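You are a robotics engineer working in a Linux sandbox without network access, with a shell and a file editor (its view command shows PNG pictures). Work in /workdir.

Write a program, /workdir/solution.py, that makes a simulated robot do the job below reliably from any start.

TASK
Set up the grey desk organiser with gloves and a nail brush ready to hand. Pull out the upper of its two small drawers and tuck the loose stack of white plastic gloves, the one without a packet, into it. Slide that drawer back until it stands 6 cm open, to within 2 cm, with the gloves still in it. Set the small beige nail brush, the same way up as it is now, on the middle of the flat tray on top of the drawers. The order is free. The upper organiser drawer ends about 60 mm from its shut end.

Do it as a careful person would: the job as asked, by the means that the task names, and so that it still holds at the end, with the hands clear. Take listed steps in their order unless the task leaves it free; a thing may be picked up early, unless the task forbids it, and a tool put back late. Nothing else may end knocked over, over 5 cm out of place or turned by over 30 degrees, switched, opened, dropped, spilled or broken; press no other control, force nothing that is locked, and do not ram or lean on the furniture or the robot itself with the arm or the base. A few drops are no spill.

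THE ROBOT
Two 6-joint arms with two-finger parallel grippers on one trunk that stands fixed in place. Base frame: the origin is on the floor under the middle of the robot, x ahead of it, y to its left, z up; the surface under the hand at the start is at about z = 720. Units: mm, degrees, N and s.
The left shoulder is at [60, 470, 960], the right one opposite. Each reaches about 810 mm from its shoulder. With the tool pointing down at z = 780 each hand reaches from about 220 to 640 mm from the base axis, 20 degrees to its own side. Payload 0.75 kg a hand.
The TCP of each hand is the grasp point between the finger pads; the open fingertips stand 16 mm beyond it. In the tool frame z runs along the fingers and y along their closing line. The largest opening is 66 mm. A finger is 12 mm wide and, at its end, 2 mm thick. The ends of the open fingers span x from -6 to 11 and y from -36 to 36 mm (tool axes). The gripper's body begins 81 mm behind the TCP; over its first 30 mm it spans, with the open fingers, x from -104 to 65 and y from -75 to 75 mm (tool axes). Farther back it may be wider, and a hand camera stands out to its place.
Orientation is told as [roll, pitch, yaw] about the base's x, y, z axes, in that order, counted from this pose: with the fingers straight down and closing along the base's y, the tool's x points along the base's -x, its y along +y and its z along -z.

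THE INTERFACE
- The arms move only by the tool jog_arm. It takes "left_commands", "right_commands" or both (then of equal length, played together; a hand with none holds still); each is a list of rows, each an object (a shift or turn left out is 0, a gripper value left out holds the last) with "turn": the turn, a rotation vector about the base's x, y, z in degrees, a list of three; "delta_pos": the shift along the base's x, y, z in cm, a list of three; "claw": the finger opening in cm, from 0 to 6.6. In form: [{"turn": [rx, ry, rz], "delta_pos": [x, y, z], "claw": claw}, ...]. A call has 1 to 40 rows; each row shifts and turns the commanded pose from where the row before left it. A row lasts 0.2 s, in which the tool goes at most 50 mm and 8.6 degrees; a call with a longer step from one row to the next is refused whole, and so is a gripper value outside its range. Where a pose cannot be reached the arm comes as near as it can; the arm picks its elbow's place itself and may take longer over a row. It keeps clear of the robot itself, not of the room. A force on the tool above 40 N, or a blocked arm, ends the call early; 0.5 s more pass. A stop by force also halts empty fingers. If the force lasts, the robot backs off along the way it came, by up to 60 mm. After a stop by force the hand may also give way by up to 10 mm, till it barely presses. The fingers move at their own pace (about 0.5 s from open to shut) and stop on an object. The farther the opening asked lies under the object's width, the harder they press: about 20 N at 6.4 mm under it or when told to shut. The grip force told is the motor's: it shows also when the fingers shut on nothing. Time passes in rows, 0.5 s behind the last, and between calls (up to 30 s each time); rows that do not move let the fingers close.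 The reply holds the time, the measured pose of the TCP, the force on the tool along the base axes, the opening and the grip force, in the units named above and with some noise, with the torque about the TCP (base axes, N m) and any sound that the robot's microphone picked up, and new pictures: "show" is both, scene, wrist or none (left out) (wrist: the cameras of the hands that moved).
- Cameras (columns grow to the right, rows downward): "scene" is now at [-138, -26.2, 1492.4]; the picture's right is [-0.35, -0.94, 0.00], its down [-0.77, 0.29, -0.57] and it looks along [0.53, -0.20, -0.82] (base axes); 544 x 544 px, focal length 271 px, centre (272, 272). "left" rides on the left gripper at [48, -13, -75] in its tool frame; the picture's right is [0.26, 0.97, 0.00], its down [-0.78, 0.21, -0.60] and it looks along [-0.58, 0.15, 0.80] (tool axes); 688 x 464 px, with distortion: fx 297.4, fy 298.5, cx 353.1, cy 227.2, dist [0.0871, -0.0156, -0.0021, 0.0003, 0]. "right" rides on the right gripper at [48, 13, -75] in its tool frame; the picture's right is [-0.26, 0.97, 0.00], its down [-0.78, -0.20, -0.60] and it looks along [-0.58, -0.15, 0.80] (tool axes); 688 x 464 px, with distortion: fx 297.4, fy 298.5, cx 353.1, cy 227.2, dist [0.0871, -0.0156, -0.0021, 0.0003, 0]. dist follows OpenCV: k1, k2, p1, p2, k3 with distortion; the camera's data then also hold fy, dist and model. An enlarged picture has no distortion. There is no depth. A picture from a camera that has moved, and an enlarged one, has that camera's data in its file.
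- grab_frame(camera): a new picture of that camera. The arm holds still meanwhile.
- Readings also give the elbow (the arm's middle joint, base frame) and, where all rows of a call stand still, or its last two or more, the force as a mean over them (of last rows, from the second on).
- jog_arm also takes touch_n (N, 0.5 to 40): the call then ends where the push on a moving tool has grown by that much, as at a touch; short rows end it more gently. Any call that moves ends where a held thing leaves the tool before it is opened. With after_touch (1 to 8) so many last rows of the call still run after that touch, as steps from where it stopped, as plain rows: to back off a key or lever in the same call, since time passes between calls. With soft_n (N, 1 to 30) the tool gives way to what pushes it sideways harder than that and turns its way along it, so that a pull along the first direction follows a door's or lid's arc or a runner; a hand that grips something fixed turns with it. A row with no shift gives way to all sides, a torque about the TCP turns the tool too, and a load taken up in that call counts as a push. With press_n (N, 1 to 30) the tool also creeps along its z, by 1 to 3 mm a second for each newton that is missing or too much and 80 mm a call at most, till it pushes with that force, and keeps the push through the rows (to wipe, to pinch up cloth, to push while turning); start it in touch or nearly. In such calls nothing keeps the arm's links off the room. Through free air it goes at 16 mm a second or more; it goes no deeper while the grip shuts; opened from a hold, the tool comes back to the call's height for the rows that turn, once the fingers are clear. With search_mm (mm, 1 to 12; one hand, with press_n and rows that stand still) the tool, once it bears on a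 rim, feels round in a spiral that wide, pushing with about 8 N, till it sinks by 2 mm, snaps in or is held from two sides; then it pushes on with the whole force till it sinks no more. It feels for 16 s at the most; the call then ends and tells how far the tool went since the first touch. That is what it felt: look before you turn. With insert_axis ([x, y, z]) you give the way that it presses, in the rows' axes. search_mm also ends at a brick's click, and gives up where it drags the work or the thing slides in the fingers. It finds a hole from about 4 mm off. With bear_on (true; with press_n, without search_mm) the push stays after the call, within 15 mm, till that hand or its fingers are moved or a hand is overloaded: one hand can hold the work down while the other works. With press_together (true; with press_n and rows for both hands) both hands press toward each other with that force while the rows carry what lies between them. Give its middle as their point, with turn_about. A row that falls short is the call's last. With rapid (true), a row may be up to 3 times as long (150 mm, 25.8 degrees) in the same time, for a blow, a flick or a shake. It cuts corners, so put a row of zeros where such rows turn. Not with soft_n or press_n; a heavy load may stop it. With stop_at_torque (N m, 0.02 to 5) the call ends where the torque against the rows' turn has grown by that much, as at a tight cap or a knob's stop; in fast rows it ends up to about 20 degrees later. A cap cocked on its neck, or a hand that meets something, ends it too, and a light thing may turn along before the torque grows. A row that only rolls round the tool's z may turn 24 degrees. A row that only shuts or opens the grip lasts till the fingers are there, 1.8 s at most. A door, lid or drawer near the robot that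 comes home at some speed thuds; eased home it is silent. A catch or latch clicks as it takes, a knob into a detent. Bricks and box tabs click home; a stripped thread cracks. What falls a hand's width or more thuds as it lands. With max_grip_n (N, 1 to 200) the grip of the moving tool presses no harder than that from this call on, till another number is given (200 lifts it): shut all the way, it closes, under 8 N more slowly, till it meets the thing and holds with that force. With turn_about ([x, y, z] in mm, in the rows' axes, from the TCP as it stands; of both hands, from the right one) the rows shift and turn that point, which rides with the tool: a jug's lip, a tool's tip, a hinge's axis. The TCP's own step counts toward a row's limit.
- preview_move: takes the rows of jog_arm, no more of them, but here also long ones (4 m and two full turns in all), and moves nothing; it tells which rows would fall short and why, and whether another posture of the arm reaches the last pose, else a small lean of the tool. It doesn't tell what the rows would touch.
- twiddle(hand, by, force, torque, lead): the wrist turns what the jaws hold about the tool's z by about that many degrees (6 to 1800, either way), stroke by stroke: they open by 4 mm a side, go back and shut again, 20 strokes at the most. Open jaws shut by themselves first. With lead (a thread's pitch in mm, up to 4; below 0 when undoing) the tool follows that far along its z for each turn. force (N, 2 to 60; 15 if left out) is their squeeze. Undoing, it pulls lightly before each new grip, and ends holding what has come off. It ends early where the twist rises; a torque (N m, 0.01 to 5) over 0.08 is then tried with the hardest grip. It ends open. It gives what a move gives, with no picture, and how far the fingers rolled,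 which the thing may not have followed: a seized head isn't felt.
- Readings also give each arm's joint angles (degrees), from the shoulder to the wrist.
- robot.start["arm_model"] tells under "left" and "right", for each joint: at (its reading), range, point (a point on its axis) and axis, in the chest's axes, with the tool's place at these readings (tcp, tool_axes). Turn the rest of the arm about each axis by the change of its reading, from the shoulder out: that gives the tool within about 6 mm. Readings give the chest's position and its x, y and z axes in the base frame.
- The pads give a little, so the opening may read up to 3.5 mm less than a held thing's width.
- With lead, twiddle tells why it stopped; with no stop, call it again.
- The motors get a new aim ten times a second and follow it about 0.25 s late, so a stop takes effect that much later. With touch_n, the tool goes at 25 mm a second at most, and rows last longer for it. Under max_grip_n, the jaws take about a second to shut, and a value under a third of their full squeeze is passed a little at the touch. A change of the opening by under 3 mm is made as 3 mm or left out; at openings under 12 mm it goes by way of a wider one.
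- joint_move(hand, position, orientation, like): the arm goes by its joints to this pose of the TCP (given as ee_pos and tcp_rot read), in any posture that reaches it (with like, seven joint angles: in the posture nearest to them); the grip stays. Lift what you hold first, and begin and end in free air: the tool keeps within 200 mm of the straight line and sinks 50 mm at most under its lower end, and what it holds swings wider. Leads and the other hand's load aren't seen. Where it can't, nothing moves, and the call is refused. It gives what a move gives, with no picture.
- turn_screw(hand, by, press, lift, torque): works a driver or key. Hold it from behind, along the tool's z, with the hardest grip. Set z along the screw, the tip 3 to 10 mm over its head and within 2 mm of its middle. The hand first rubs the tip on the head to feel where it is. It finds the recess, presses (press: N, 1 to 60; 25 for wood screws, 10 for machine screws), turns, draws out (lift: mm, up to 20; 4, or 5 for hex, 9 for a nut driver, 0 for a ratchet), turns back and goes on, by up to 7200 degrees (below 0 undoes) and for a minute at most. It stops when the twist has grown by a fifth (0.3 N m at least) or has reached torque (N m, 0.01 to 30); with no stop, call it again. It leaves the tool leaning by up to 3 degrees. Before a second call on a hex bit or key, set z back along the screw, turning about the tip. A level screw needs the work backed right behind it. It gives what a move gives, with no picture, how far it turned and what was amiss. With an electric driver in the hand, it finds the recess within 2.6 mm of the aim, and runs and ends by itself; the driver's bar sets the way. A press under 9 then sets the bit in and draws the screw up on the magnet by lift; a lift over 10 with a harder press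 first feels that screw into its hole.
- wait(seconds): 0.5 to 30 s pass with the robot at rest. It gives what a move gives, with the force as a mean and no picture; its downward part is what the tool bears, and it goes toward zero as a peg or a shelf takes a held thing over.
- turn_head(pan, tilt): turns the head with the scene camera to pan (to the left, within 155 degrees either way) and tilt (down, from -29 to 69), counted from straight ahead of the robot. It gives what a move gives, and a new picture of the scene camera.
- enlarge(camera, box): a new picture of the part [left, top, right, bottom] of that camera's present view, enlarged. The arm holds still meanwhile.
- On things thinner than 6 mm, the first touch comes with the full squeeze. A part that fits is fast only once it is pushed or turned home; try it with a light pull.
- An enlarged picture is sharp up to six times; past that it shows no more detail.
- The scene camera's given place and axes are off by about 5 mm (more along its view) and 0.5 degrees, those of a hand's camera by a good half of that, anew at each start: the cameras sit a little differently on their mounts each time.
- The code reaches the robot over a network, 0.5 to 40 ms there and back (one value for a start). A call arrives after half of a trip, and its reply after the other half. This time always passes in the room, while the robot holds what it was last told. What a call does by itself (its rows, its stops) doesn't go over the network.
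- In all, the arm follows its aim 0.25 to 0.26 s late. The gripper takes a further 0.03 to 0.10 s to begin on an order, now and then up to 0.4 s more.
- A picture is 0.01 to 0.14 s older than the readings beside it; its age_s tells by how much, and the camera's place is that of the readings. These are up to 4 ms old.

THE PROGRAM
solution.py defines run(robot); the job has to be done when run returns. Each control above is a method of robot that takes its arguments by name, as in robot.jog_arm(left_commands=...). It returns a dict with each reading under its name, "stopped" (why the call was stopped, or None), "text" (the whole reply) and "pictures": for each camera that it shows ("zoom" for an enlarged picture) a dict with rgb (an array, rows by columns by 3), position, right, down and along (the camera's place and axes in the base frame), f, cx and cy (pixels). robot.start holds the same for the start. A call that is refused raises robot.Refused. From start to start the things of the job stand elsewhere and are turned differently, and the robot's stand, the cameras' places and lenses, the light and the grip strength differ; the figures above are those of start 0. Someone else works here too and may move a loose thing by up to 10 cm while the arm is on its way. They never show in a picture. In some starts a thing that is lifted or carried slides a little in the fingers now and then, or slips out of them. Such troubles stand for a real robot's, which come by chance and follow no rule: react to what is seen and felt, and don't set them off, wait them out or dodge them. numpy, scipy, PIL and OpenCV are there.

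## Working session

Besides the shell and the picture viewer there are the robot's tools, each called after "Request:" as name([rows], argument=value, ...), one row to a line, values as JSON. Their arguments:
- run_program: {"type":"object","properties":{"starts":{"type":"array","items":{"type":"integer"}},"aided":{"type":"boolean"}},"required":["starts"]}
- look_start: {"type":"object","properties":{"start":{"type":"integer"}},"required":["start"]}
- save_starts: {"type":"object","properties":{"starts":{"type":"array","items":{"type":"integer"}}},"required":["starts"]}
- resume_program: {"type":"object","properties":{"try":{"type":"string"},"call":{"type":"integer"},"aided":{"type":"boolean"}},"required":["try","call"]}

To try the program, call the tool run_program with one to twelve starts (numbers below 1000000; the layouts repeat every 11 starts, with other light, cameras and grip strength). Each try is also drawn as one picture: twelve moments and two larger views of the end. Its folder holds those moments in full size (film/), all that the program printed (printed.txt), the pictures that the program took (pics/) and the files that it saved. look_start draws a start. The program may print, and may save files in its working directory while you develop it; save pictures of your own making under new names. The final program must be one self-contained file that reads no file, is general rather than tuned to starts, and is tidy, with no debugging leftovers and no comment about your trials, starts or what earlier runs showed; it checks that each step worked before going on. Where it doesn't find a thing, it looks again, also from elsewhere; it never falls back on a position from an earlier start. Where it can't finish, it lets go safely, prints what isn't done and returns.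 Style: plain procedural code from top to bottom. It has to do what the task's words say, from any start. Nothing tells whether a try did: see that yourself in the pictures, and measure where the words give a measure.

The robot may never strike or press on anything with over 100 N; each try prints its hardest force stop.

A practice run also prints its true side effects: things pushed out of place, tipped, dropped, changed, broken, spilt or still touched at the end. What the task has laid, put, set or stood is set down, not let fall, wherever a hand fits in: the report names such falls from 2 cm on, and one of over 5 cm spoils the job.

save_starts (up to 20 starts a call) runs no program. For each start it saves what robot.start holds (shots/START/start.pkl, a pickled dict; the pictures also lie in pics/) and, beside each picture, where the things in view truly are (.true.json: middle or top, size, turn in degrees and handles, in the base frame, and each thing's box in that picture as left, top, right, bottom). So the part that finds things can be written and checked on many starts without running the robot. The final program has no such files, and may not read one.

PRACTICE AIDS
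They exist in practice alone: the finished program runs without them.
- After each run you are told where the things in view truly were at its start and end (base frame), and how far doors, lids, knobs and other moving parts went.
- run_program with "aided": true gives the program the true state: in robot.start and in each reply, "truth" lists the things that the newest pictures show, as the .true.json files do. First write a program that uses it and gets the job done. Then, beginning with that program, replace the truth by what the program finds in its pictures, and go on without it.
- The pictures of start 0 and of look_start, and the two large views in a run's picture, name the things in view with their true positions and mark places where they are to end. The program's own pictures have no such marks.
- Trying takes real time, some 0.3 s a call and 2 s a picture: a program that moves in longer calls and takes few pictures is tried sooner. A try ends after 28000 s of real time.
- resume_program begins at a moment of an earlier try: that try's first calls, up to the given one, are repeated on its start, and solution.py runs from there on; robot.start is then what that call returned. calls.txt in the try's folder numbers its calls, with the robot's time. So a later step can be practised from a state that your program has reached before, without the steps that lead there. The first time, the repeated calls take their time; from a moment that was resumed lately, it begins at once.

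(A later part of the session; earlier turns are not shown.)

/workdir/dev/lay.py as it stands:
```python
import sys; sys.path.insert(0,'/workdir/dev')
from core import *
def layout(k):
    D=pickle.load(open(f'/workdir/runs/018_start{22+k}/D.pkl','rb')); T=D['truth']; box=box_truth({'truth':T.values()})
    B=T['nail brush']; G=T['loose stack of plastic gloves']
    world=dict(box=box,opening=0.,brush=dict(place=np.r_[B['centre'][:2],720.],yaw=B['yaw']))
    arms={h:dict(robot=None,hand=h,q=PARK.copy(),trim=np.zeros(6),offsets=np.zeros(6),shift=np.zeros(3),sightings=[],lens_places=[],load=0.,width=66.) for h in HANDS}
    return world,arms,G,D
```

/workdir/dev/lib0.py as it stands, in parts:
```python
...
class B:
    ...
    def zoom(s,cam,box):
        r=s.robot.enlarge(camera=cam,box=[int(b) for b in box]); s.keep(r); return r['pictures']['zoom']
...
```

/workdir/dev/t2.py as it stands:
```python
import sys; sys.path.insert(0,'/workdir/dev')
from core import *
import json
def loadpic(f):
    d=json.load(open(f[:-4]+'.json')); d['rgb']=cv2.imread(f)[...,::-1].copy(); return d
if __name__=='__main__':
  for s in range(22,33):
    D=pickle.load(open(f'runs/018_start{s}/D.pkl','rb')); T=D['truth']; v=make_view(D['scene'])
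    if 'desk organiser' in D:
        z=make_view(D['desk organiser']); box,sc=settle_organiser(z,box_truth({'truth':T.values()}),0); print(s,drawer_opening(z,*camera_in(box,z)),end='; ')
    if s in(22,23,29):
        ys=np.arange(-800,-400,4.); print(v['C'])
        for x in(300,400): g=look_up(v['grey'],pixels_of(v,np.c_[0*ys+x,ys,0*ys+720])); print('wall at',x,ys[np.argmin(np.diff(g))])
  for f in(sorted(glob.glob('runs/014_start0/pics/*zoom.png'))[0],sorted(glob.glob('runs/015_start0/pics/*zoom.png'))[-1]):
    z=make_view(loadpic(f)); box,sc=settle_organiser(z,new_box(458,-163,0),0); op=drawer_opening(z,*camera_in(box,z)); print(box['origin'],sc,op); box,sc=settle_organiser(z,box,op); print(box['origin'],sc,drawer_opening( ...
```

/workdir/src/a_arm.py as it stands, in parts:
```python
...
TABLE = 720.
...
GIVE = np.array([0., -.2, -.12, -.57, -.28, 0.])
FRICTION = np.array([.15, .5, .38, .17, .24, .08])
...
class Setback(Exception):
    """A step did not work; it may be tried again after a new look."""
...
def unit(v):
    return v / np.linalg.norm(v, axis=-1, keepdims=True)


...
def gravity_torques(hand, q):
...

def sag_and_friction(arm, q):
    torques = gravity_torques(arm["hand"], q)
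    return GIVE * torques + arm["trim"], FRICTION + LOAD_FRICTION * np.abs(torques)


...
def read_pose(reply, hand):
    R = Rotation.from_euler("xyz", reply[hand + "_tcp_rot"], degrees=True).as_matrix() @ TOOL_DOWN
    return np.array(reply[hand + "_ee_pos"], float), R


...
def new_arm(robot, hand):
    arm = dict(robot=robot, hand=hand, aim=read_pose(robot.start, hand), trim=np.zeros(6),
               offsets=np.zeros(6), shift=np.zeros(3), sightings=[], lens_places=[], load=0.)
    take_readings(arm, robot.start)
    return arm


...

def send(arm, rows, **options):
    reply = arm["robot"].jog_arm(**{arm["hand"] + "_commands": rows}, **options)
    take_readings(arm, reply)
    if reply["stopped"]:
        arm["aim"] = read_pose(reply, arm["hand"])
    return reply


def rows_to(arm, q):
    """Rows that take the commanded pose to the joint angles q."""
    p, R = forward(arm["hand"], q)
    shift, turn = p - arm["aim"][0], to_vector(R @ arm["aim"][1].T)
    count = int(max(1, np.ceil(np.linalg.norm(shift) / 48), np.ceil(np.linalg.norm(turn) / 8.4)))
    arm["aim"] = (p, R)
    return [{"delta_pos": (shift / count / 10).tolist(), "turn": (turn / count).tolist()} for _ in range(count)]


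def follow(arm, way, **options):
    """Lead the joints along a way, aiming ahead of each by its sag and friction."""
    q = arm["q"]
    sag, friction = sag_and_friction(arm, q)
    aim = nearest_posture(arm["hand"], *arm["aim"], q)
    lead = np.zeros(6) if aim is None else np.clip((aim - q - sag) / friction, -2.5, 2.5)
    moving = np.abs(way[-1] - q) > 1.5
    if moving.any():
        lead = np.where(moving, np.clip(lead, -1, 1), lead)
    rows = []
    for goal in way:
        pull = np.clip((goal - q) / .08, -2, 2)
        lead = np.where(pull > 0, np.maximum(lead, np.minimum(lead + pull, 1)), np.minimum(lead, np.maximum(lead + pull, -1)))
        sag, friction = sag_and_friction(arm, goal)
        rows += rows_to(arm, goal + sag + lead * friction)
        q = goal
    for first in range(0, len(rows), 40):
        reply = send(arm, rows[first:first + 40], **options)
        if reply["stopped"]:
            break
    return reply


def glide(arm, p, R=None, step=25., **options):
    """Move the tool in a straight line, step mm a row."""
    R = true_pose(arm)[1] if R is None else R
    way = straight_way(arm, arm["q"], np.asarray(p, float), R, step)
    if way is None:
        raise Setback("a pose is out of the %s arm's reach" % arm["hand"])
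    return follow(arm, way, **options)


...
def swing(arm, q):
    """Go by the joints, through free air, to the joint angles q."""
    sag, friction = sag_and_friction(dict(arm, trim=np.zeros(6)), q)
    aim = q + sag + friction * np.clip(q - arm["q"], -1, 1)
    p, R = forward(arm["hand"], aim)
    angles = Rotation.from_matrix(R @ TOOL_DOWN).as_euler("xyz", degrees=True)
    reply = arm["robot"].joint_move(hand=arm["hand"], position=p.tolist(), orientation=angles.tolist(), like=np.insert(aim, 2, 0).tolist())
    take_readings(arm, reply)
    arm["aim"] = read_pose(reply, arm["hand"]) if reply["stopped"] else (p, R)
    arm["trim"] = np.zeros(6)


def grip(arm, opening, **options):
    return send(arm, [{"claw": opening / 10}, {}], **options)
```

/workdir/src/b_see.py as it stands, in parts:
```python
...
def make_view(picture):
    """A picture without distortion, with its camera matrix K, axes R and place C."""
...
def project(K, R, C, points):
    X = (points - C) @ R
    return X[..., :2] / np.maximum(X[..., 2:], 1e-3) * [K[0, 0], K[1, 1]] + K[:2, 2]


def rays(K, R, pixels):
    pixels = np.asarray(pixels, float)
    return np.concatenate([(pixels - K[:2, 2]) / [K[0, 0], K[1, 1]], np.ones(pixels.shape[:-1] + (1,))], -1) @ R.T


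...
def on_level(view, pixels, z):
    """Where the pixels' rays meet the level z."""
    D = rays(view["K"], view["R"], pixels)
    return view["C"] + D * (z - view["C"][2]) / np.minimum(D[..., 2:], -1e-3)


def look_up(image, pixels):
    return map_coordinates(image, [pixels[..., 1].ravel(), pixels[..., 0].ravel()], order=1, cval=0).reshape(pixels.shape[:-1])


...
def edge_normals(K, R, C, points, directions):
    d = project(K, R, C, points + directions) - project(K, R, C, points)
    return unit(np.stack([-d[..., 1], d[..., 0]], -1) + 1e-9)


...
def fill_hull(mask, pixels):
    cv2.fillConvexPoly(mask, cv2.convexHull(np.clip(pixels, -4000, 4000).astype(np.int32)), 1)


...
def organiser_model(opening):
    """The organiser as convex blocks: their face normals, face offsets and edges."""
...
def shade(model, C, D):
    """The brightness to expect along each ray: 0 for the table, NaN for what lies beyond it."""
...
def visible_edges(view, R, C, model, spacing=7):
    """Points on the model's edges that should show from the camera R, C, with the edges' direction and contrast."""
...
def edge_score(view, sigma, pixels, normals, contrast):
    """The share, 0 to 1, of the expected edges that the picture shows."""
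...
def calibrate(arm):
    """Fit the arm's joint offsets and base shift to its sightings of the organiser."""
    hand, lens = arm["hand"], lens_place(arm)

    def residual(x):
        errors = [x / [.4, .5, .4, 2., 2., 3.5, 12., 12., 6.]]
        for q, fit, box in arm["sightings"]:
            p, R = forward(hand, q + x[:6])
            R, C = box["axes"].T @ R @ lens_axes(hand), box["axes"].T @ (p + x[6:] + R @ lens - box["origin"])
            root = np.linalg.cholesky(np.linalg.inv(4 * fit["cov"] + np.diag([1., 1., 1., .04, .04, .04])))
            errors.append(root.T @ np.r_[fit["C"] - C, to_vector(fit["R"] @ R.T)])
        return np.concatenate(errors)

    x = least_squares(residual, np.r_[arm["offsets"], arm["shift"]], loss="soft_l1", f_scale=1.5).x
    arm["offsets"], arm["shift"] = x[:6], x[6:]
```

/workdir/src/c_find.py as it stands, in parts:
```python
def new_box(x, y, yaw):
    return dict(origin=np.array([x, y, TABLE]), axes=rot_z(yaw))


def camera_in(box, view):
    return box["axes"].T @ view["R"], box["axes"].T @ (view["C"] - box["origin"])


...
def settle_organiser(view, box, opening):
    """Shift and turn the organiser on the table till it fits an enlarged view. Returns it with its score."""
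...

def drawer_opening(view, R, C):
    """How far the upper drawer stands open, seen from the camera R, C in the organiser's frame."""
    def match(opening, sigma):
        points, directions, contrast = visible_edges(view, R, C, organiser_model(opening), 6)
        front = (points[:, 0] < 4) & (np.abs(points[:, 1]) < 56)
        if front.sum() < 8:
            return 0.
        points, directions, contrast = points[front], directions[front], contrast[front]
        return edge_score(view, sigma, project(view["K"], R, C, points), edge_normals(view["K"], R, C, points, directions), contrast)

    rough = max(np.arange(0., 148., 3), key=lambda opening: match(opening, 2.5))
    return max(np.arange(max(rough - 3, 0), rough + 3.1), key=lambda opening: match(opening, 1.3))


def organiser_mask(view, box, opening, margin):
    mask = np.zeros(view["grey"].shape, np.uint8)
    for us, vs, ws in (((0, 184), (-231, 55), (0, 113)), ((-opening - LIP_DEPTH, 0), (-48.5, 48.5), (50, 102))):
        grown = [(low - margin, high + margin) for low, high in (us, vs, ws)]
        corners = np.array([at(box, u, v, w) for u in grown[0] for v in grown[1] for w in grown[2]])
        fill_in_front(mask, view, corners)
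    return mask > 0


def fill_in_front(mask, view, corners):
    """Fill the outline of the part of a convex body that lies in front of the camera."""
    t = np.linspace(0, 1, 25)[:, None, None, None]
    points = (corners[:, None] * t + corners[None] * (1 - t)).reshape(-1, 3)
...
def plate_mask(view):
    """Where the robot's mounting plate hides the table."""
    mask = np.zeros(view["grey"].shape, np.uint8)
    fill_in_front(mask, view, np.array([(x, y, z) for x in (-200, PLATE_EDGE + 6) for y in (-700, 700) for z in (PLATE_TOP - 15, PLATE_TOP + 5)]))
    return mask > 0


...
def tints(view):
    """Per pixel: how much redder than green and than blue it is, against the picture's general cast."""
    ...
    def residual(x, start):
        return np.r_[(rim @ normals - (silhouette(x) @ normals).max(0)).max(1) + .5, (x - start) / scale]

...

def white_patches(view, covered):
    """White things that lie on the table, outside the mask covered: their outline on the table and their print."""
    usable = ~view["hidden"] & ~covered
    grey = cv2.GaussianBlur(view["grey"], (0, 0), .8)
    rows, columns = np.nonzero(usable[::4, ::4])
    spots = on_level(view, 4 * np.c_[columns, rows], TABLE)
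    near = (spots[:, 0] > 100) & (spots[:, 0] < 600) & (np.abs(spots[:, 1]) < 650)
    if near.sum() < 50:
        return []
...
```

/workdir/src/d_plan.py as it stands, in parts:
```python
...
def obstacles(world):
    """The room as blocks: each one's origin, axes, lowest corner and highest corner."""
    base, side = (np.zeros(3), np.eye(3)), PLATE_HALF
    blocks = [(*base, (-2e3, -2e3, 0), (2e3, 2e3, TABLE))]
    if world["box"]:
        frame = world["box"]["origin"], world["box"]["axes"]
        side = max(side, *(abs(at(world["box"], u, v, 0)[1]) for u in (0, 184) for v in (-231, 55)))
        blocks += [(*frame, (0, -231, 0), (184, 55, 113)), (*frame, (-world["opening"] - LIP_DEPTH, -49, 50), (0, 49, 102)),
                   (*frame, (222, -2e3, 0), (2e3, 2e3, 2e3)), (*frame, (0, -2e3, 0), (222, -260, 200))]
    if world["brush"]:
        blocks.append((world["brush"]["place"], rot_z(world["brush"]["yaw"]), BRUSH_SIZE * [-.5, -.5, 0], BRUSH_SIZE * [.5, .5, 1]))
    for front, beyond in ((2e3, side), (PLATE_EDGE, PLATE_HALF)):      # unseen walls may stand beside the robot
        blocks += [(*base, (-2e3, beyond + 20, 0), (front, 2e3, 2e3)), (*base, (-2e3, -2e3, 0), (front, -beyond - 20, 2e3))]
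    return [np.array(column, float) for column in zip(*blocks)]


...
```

```bash
cd /workdir; sed -i 's/G=T\[.loose stack of plastic gloves.\]/G=T.get("loose stack of plastic gloves",dict(centre=[132,-475,723]))/' dev/lay.py; sed -i 's/beyond + 20/beyond + 35/; s/-beyond - 20/-beyond - 35/' src/d_plan.py; python3 dev/t1.py | grep -v "guess\|brush" | cut -c1-260
```

```text
     over (443,396) A33.8 183x186 f0.94 cut0.00 pr0.06 L4.7 | (292,-289) A17.0 130x141 f0.96 cut0.00 pr0.00 L3.4 |
     loose  (289,-291) A17.3 133x139 f0.97 cut0.00 pr0.00 L3.9 |
     wrist (297,-286) A17.8 132x145 f0.91 cut0.22 pr0.00 L4.9 | (-750,24) A3.3 38x108 f0.83 cut0.00 pr0.00 L3.1 | (-517,430) A7.2 116x121 f0.87 cut0.93 pr0.00 L2.7 |
     wrist (274,-265) A15.8 138x140 f0.94 cut0.30 pr0.00 L3.6 | (-917,187) A3.7 38x121 f0.79 cut0.00 pr0.00 L2.6 |
     over (486,539) A33.1 182x183 f0.94 cut0.00 pr0.07 L4.9 | (334,-144) A18.9 140x142 f0.95 cut0.00 pr0.00 L3.7 |
     loose  (332,-145) A18.9 140x142 f0.95 cut0.00 pr0.00 L3.6 |
     wrist (202,-586) A4.4 49x142 f0.94 cut0.44 pr0.01 L2.9 | (-546,398) A14.0 119x214 f0.92 cut0.86 pr0.00 L2.1 |
     wrist (327,-154) A18.3 135x141 f0.97 cut0.05 pr0.00 L3.9 | (-933,157) A4.5 52x98 f0.84 cut0.00 pr0.00 L2.5 |
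     over (495,388) A33.8 184x185 f0.94 cut0.00 pr0.05 L5.0 | (335,-293) A19.0 142x143 f0.95 cut0.00 pr0.00 L3.7 |
     loose  (333,-295) A18.8 139x141 f0.96 cut0.00 pr0.00 L3.8 |
     wrist (354,-281) A17.6 148x153 f0.97 cut0.28 pr0.00 L4.5 | (-859,97) A4.8 45x129 f0.84 cut0.07 pr0.00 L2.7 | (-508,481) A3.9 84x88 f0.96 cut0.94 pr0.00 L2.2 |
     wrist (310,-258) A11.2 131x136 f0.95 cut0.37 pr0.00 L3.4 |
     over (449,289) A32.4 181x182 f0.95 cut0.00 pr0.08 L4.9 | (289,-395) A17.2 130x142 f0.96 cut0.00 pr0.00 L3.4 | (83,842) A2.2 36x78 f0.45 cut0.15 pr0.00 L3.2 |
     loose  (289,-397) A17.7 135x140 f0.96 cut0.00 pr0.00 L3.8 |
     packet (659,508) A4.4 49x172 f0.98 cut0.60 pr0.00 L3.0 | (447,287) A32.3 181x182 f0.95 cut0.00 pr0.10 L4.3 |
     wrist (283,-404) A19.3 141x145 f0.97 cut0.00 pr0.00 L3.9 | (-835,-172) A3.4 44x94 f0.84 cut0.02 pr0.00 L2.7 | (-556,344) A27.4 188x249 f0.94 cut0.84 pr0.00 L2.2 |
     wrist
     over (446,291) A33.0 181x185 f0.94 cut0.00 pr0.06 L4.3 | (299,-395) A17.5 134x141 f0.96 cut0.00 pr0.00 L3.2 |
     loose  (297,-396) A17.7 134x141 f0.97 cut0.00 pr0.00 L3.8 |
     packet (666,510) A3.1 41x148 f0.98 cut0.60 pr0.00 L2.8 | (443,289) A32.2 181x181 f0.94 cut0.00 pr0.10 L3.9 |
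     wrist (291,-411) A18.3 136x142 f0.97 cut0.00 pr0.00 L4.5 | (-751,-95) A3.5 45x86 f0.84 cut0.00 pr0.00 L3.0 | (-532,401) A14.7 166x169 f0.99 cut0.91 pr0.00 L2.4 |
     wrist (249,-350) A1.4 30x83 f0.83 cut0.48 pr0.00 L4.0 | (-650,-7) A2.5 33x81 f0.84 cut0.05 pr0.00 L2.7 |
     over (491,285) A33.5 183x187 f0.94 cut0.00 pr0.05 L4.8 | (332,-391) A18.6 140x141 f0.95 cut0.00 pr0.00 L3.3 |
     loose  (329,-392) A18.6 138x141 f0.96 cut0.00 pr0.00 L4.0 |
     wrist (334,-380) A20.1 146x146 f0.97 cut0.11 pr0.00 L4.3 | (-914,-60) A4.2 43x117 f0.81 cut0.00 pr0.00 L2.8 | (-528,426) A9.3 107x158 f0.93 cut0.90 pr0.00 L2.2 |
     wrist (-942,55) A2.5 39x79 f0.83 cut0.12 pr0.00 L2.7 |
     over (745,-104) A34.0 186x186 f0.93 cut0.00 pr0.06 L3.7 | (728,532) A4.1 66x76 f0.57 cut0.00 pr0.00 L2.4 | (588,780) A53.6 243x256 f0.38 cut0.00 pr0.02 L2.5 | (408,105) A3.1 54x87 f0.88 cut0.00 pr0.00 L2.3 | (339,74) A4.0 54x104 f0.76 cut0.00 pr0.00 L2.1 
     wrist (192,-476) A6.5 75x146 f0.77 cut0.25 pr0.00 L3.2 | (-498,389) A3.2 31x171 f0.67 cut0.97 pr0.00 L2.3 |
     wrist (177,-409) A1.2 39x44 f0.86 cut0.24 pr0.00 L2.6 |
     over (503,542) A32.5 178x185 f0.94 cut0.00 pr0.07 L4.8 | (343,-145) A18.8 140x142 f0.95 cut0.00 pr0.00 L3.7 |
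     loose  (341,-147) A19.1 140x143 f0.95 cut0.00 pr0.00 L3.6 |
     wrist (220,-556) A4.3 41x138 f0.95 cut0.35 pr0.01 L2.8 | (175,-630) A2.1 32x106 f0.93 cut0.60 pr0.00 L2.1 | (-508,474) A2.8 56x84 f0.97 cut0.96 pr0.00 L2.1 |
     wrist (323,-136) A19.0 139x142 f0.97 cut0.12 pr0.00 L4.0 |
     over (459,358) A33.9 184x185 f0.94 cut0.00 pr0.06 L4.6 | (303,-334) A17.2 131x141 f0.96 cut0.00 pr0.00 L3.4 |
     loose  (302,-335) A17.6 135x140 f0.97 cut0.00 pr0.00 L3.7 |
     wrist (280,-352) A19.2 140x145 f0.97 cut0.16 pr0.00 L4.3 | (-532,401) A13.9 144x161 f0.93 cut0.84 pr0.00 L2.5 |
     wrist (258,-322) A6.5 70x167 f0.90 cut0.42 pr0.00 L3.1 | (-559,20) A27.4 150x221 f0.86 cut0.48 pr0.00 L3.1 | (-892,64) A3.4 39x95 f0.80 cut0.00 pr0.00 L2.6 |
     over (443,405) A33.3 182x185 f0.94 cut0.00 pr0.06 L4.6 | (288,-283) A17.0 131x139 f0.95 cut0.00 pr0.00 L3.3 | (95,821) A2.0 32x95 f0.44 cut0.40 pr0.01 L3.2 |
     loose  (285,-285) A17.4 134x139 f0.96 cut0.00 pr0.00 L3.6 |
     packet (668,626) A3.1 45x137 f0.98 cut0.61 pr0.00 L3.1 | (439,403) A32.7 182x183 f0.94 cut0.00 pr0.10 L4.0 |
     wrist (259,-314) A17.1 138x142 f0.95 cut0.10 pr0.00 L4.1 |
     wrist (268,-295) A11.7 133x136 f0.92 cut0.41 pr0.00 L3.1 | (-583,-5) A26.6 140x237 f0.87 cut0.45 pr0.00 L3.2 | (-553,563) A25.2 186x245 f0.90 cut0.81 pr0.00 L2.1 | (-1014,55) A2.1 41x54 f0.80 cut0.19 pr0.00 L2.6 |
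     over (446,341) A32.8 182x183 f0.94 cut0.00 pr0.06 L4.8 | (293,-335) A16.8 128x139 f0.96 cut0.00 pr0.00 L3.5 |
     loose  (290,-336) A17.0 132x138 f0.96 cut0.00 pr0.00 L3.9 |
     wrist (291,-339) A19.2 140x143 f0.96 cut0.12 pr0.00 L4.5 | (-500,448) A2.8 48x105 f0.94 cut0.98 pr0.00 L2.6 | (-916,95) A3.2 55x84 f0.91 cut0.66 pr0.00 L3.1 |
     wrist (254,-315) A9.8 90x182 f0.93 cut0.36 pr0.00 L2.9 | (-956,210) A4.5 48x108 f0.83 cut0.08 pr0.00 L2.5 |
```

```bash
cd /workdir; python3 - <<'E'
p='/workdir/src/a_arm.py'; s=open(p).read()
s=s.replace('''def sag_and_friction(arm, q):
    torques = gravity_torques(arm["hand"], q)
    return GIVE * torques + arm["trim"], FRICTION''','''def sag_and_friction(arm, q):
    torques = gravity_torques(arm["hand"], q)
    return GIVE * torques, FRICTION''')
s=s.replace(" trim=np.zeros(6),\n","\n").replace('sag_and_friction(dict(arm, trim=np.zeros(6)), q)','sag_and_friction(arm, q)').replace('    arm["trim"] = np.zeros(6)\n','')
s=s.replace('''    if reply["stopped"]:
        arm["aim"] = read_pose(reply, arm["hand"])
    return reply
''','''    check_stop(arm, reply)
    return reply
''')
s=s.replace('''def send(arm, rows, **options):''','''def check_stop(arm, reply):
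    if reply["stopped"]:
        arm["aim"] = read_pose(reply, arm["hand"])
        raise Setback("the %s arm was stopped: %s" % (arm["hand"], reply["stopped"]))


def send(arm, rows, **options):''')
s=s.replace('''        reply = send(arm, rows[first:first + 40], **options)
        if reply["stopped"]:
            break
    return reply
''','''        send(arm, rows[first:first + 40], **options)
''')
s=s.replace("    return follow(arm, way, **options)","    follow(arm, way, **options)")
s=s.replace('''    arm["aim"] = read_pose(reply, arm["hand"]) if reply["stopped"] else (p, R)
''','''    arm["aim"] = (p, R)
    check_stop(arm, reply)
''')
s=s.replace('''    return send(arm, [{"claw": opening / 10}, {}], **options)''','''    send(arm, [{"claw": opening / 10}, {}], **options)''')
open(p,'w').write(s)

p='/workdir/src/b_see.py'; s=open(p).read()
s=s.replace('''"""Fit the arm's joint offsets and base shift to its sightings of the organiser."""''','''"""Fit the arm's joint offsets and base shift to its sightings of the organiser. Returns the worst misfit, in sigmas."""''')
s=s.replace("x / [.4, .5, .4,","x / [.8, .5, .4,")
s=s.replace('''    arm["offsets"], arm["shift"] = x[:6], x[6:]
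''','''    arm["offsets"], arm["shift"] = x[:6], x[6:]
    return np.abs(residual(x)).max()
''')
open(p,'w').write(s)

p='/workdir/src/c_find.py'; s=open(p).read()
i=s.index("def white_patches")
s=s[:i]+'''def table_grey(view, usable):
    """How bright the bare, dark table is in this view."""
    rows, columns = np.nonzero(usable[::4, ::4])
    spots = on_level(view, 4 * np.c_[columns, rows], TABLE)
    near = (spots[:, 0] > 100) & (spots[:, 0] < 600) & (np.abs(spots[:, 1]) < 650)
    return np.percentile(view["grey"][4 * rows[near], 4 * columns[near]], 30) if near.sum() > 50 else np.inf


def see_gloves(view, covered):
    """The plain white sheet on the table, outside the mask covered; None if not in view. The packet is larger and printed."""
    usable = ~view["hidden"] & ~covered
    grey, table = cv2.GaussianBlur(view["grey"], (0, 0), .8), table_grey(view, usable)
    over_green, over_blue = tints(view)
    white = usable & (grey > 1.75 * table + 10) & (over_blue < .2)
    count, labels, stats, _ = cv2.connectedComponentsWithStats(white.astype(np.uint8))
    sheets = []
    for k in np.flatnonzero(stats[1:, 4] >= 30) + 1:
        contour = max(cv2.findContours((labels == k).astype(np.uint8), cv2.RETR_EXTERNAL, cv2.CHAIN_APPROX_NONE)[0], key=len)[:, 0]
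        outline = cv2.convexHull(on_level(view, contour, TABLE + 3)[:, :2].astype(np.float32))[:, 0]
        moments, (_, size, angle) = cv2.moments(outline), cv2.minAreaRect(outline)
        if not (2000 < moments["m00"] < 26000 and max(size) < 230 and min(size) > 35):
            continue
        middle = np.array([moments["m10"] / moments["m00"], moments["m01"] / moments["m00"], TABLE + 3])
        inside = np.zeros(grey.shape, np.uint8)
        fill_hull(inside, contour)
        ring = cv2.dilate(inside, np.ones((13, 13), np.uint8)) > cv2.dilate(inside, np.ones((7, 7), np.uint8))
        inside = (inside > 0) & usable
        blueness = (over_green - over_blue)[inside]
        plain = np.mean(blueness > np.percentile(blueness, 30) + .09) < .03
        edged = np.sum(ring & usable & (grey < 1.6 * table + 5)) * 3 ** -1 / len(contour)
        on_table = 80 < middle[0] < 720 and abs(middle[1]) < 640 and edged > .5
        if plain and on_table and white[inside].mean() > .6 and np.median(grey[labels == k]) > 2.6 * table:
            sheets.append(dict(place=middle, outline=outline, area=moments["m00"], yaw=angle + 90 * (size[1] > size[0]),
                               square=max(size) < 1.25 * min(size), edged=edged))
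    return max(sheets, key=lambda sheet: sheet["area"], default=None)
'''
s=s.replace("* 3 ** -1 / len(contour)","/ (3 * len(contour))")
s=s.replace("PLATE_EDGE + 6","PLATE_EDGE + 15")
open(p,'w').write(s)
E
cat > dev/t1.py <<'E'
from lay import *
for k in range(11):
    world,arms,G,D=layout(k); box=world['box']; v=make_view(D['scene'])
    views=[('over',v)]+[(n[:6],make_view(D[n])) for n in('loose stack of plastic gloves','packet of large gloves') if n in D]+[('wrist',w) for w in D['wrist']]
    print(k,G['centre'][:2],end=' ')
    for n,vv in views:
        p=see_gloves(vv,plate_mask(vv)|organiser_mask(vv,box,0,15 if n!='wrist' else 35))
        print(n,p and '(%d,%d) A%.1f y%d e%.2f'%(*p['place'][:2],p['area']/1000,p['yaw'],p['edged']),end=' | ')
    print()
E
cd dev; python3 t1.py
cat > t4.py <<'E'
from lay import *
from t2 import loadpic
def curves(view,R,C):
    out=[]
    for opening in np.arange(0.,148,3):
        points, directions, contrast = visible_edges(view, R, C, organiser_model(opening), 6)
        front = (points[:, 0] < 4) & (np.abs(points[:, 1]) < 56)
        points, directions, contrast = points[front], directions[front], contrast[front]
        sc=edge_score(view, 2.5, project(view["K"], R, C, points), edge_normals(view["K"], R, C, points, directions), contrast)
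        out.append(sc)
    return np.array(out)
def shading(view,R,C):
    corners=np.array([(u,v,w) for u in (-155,10) for v in (-60,60) for w in (0,113)])
    m=np.zeros(view['grey'].shape,np.uint8); fill_hull(m,project(view['K'],R,C,corners)); m=(m>0)&~view['hidden']
    px=np.argwhere(m)[:,::-1]; px=px[np.random.default_rng(0).choice(len(px),2500)]
    D=unit(rays(view['K'],R,px)); g=np.sqrt(look_up(cv2.GaussianBlur(view['grey'],(0,0),1),px.astype(float)))
    out=[]
    for opening in np.arange(0.,148,3):
        s=np.nan_to_num(shade(organiser_model(opening),C,D)); out.append(np.corrcoef(s,g)[0,1])
    return np.array(out)
cases=[]
for k in range(11):
    world,arms,G,D=layout(k)
    if 'desk organiser' in D: cases.append((k,make_view(D['desk organiser']),world['box'],0))
cases+=[(99,make_view(loadpic(sorted(glob.glob('/workdir/runs/014_start0/pics/*zoom.png'))[0])),new_box(458,-163,0),100)]
for k,z,b,op in cases:
    box,sc=settle_organiser(z,b,op); R,C=camera_in(box,z); t=time.time(); a=curves(z,R,C); t1=time.time(); s=shading(z,R,C)
    print(k,'edge',3*a.argmax(),a[[0,14,15]].round(2)*100,'shade',3*s.argmax(),(s[[0,1,3,5,8,14,20,33]]*100).round(),'%.1f %.1f'%(t1-t,time.time()-t1))
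E
python3 t4.py
```

```text
0 [279.0, -293.0] over (292,-289) A17.0 y93 e1.06 | loose  (289,-291) A17.3 y94 e1.22 | wrist (297,-286) A17.8 y4 e1.13 | wrist (274,-265) A15.8 y3 e1.08 | 
1 [329.0, -143.0] over (334,-144) A18.9 y4 e1.44 | loose  (332,-145) A18.9 y4 e1.19 | wrist (203,-585) A4.3 y14 e0.52 | wrist (327,-154) A18.3 y7 e1.54 | 
2 [329.0, -293.0] over (335,-293) A19.0 y4 e1.56 | loose  (333,-295) A18.8 y3 e1.23 | wrist (354,-281) A17.6 y93 e1.15 | wrist (310,-258) A11.2 y92 e0.91 | 
3 [279.0, -393.0] over (289,-395) A17.2 y90 e1.07 | loose  (289,-397) A17.7 y93 e1.07 | packet (659,508) A4.4 y17 e0.61 | wrist (283,-404) A19.3 y9 e1.69 | wrist None | 
4 [279.0, -393.0] over (299,-395) A17.5 y94 e1.13 | loose  (297,-396) A17.7 y94 e1.26 | packet (666,510) A3.1 y17 e0.62 | wrist (291,-411) A18.3 y3 e1.75 | wrist None | 
5 [329.0, -393.0] over (332,-391) A18.6 y3 e1.51 | loose  (329,-392) A18.6 y3 e1.28 | wrist (334,-380) A20.1 y6 e1.40 | wrist None | 
6 [132, -475] over None | wrist (193,-476) A6.4 y92 e0.78 | wrist None | 
7 [329.0, -143.0] over (343,-145) A18.8 y3 e1.44 | loose  (341,-147) A19.1 y4 e1.18 | wrist (220,-556) A4.2 y4 e0.61 | wrist (323,-136) A19.0 y4 e1.50 | 
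8 [279.0, -343.0] over (303,-334) A17.3 y92 e1.24 | loose  (302,-335) A17.6 y94 e1.23 | wrist (280,-352) A19.2 y4 e1.46 | wrist (258,-322) A6.5 y43 e0.84 | 
9 [279.0, -293.0] over (288,-283) A17.0 y94 e1.04 | loose  (285,-285) A17.4 y94 e0.91 | packet (668,626) A3.1 y20 e0.63 | wrist (259,-314) A17.1 y7 e1.31 | wrist (268,-295) A11.7 y97 e1.02 | 
10 [279.0, -343.0] over (293,-335) A16.8 y93 e1.08 | loose  (290,-336) A17.0 y94 e1.23 | wrist (291,-339) A19.2 y0 e1.43 | wrist (254,-315) A9.8 y43 e0.65 | 
0 edge 3 [56. 52. 30.] shade 0 [84. 84. 81. 80. 75. 71. 59. 40.] 1.4 0.5
3 edge 42 [70. 71. 54.] shade 0 [92. 91. 89. 87. 82. 77. 64. 44.] 1.1 0.5
4 edge 0 [67. 55. 41.] shade 0 [92. 91. 88. 86. 82. 79. 66. 48.] 1.3 0.7
5 edge 45 [51. 45. 60.] shade 0 [91. 90. 88. 87. 82. 76. 66. 46.] 1.5 0.7
6 edge 0 [64. 49. 43.] shade 0 [89. 87. 85. 83. 79. 73. 68. 43.] 1.3 0.7
7 edge 3 [61. 40. 46.] shade 0 [90. 89. 86. 85. 80. 70. 62. 39.] 1.6 0.7
8 edge 0 [66. 54. 52.] shade 0 [90. 89. 86. 84. 80. 76. 64. 45.] 1.6 0.7
9 edge 0 [70. 62. 44.] shade 0 [91. 89. 87. 84. 79. 74. 61. 43.] 1.6 0.7
10 edge 0 [62. 54. 37.] shade 0 [92. 91. 89. 87. 82. 77. 62. 42.] 1.5 0.7
99 edge 99 [21. 41. 38.] shade 99 [58. 58. 58. 58. 58. 59. 67. 80.] 1.8 0.5
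```

```bash
cd /workdir; python3 - <<'E'
p='/workdir/src/c_find.py'; s=open(p).read()
s=s.replace('''        ring = cv2.dilate(inside, np.ones((13, 13), np.uint8)) > cv2.dilate(inside, np.ones((7, 7), np.uint8))
''','')
s=s.replace('''        edged = np.sum(ring & usable & (grey < 1.6 * table + 5)) / (3 * len(contour))
''','''        edged = look_up(bare, contour + 6 * unit(contour - contour.mean(0) + 1e-6)).mean()
''')
s=s.replace('''    sheets = []
''','''    bare, sheets = (usable & (grey < 1.75 * table + 10)).astype(np.float32), []
''')
i=s.index("def drawer_opening"); j=s.index("def organiser_mask")
s=s[:i]+'''def drawer_opening(view, R, C):
    """How far the upper drawer stands open, seen from the camera R, C in the organiser's frame: by light and shade, then by edges."""
    region = np.zeros(view["grey"].shape, np.uint8)
    fill_in_front(region, dict(view, R=R, C=C), np.array([(u, v, w) for u in (-155, 10) for v in (-60, 60) for w in (0, 113)]))
    pixels = np.argwhere((region > 0) & ~view["hidden"])[:, ::-1].astype(float)
    if len(pixels) < 300:
        raise Setback("the drawer is not in view")
    pixels = pixels[np.random.default_rng(0).choice(len(pixels), 2500)]
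    D, seen = unit(rays(view["K"], R, pixels)), np.sqrt(look_up(cv2.GaussianBlur(view["grey"], (0, 0), 1), pixels))

    def shading(opening):
        return np.corrcoef(np.nan_to_num(shade(organiser_model(opening), C, D)), seen)[0, 1]

    def edges(opening):
        points, directions, contrast = visible_edges(view, R, C, organiser_model(opening), 6)
        front = (points[:, 0] < 4 - opening) & (np.abs(points[:, 1]) < 50) & (points[:, 2] > 55)
        if front.sum() < 5:
            return 0.
        points, directions, contrast = points[front], directions[front], contrast[front]
        return edge_score(view, 1.3, project(view["K"], R, C, points), edge_normals(view["K"], R, C, points, directions), contrast)

    rough = max(np.arange(0., 148., 3), key=shading)
    return max(np.arange(max(rough - 6, 0), rough + 6.1), key=edges)


'''+s[j:]
open(p,'w').write(s)
E
cd dev; python3 t1.py;  cat > t4.py <<'E'
from lay import *
from t2 import loadpic
cases=[]
for k in range(11):
    world,arms,G,D=layout(k)
    if 'desk organiser' in D: cases.append((k,make_view(D['desk organiser']),world['box'],0))
cases+=[(99,make_view(loadpic(sorted(glob.glob('/workdir/runs/014_start0/pics/*zoom.png'))[0])),new_box(458,-163,0),100)]
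cases+=[(101,make_view(loadpic(sorted(glob.glob('/workdir/runs/015_start0/pics/*zoom.png'))[-1])),new_box(458,-163,0),100)]
for k,z,b,op in cases:
    box,sc=settle_organiser(z,b,op); R,C=camera_in(box,z); print(k,drawer_opening(z,R,C),end='; ')
E
python3 t4.py
```

```text
0 [279.0, -293.0] over (292,-289) A17.0 y93 e0.69 | loose  (289,-291) A17.3 y94 e1.00 | wrist (297,-286) A17.8 y4 e0.65 | wrist (274,-265) A15.8 y3 e0.65 | 
1 [329.0, -143.0] over (334,-144) A18.9 y4 e1.00 | loose  (332,-145) A18.9 y4 e1.00 | wrist (203,-585) A4.3 y14 e0.52 | wrist (327,-154) A18.3 y7 e0.94 | 
2 [329.0, -293.0] over (335,-293) A19.0 y4 e1.00 | loose  (333,-295) A18.8 y3 e1.00 | wrist (354,-281) A17.6 y93 e0.71 | wrist (310,-258) A11.2 y92 e0.53 | 
3 [279.0, -393.0] over (289,-395) A17.2 y90 e0.67 | loose  (289,-397) A17.7 y93 e0.85 | packet None | wrist (283,-404) A19.3 y9 e1.00 | wrist None | 
4 [279.0, -393.0] over (299,-395) A17.5 y94 e0.71 | loose  (297,-396) A17.7 y94 e1.00 | packet None | wrist (291,-411) A18.3 y3 e1.00 | wrist None | 
5 [329.0, -393.0] over (332,-391) A18.6 y3 e1.00 | loose  (329,-392) A18.6 y3 e1.00 | wrist (334,-380) A20.1 y6 e0.86 | wrist None | 
6 [132, -475] over None | wrist (193,-476) A6.4 y92 e0.61 | wrist None | 
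7 [329.0, -143.0] over (343,-145) A18.8 y3 e1.00 | loose  (341,-147) A19.1 y4 e1.00 | wrist (220,-556) A4.2 y4 e0.62 | wrist (323,-136) A19.0 y4 e0.90 | 
8 [279.0, -343.0] over (303,-334) A17.3 y92 e0.81 | loose  (302,-335) A17.6 y94 e1.00 | wrist (280,-352) A19.2 y4 e0.86 | wrist None | 
9 [279.0, -293.0] over (288,-283) A17.0 y94 e0.67 | loose  (285,-285) A17.4 y94 e0.71 | packet None | wrist (259,-314) A17.1 y7 e0.90 | wrist (268,-295) A11.7 y97 e0.59 | 
10 [279.0, -343.0] over (293,-335) A16.8 y93 e0.68 | loose  (290,-336) A17.0 y94 e1.00 | wrist (291,-339) A19.2 y0 e0.85 | wrist None | 
0 0.0; 3 2.0; 4 1.0; 5 3.0; 6 0.0; 7 1.0; 8 1.0; 9 1.0; 10 1.0; 99 99.0; 101 101.0; 
```

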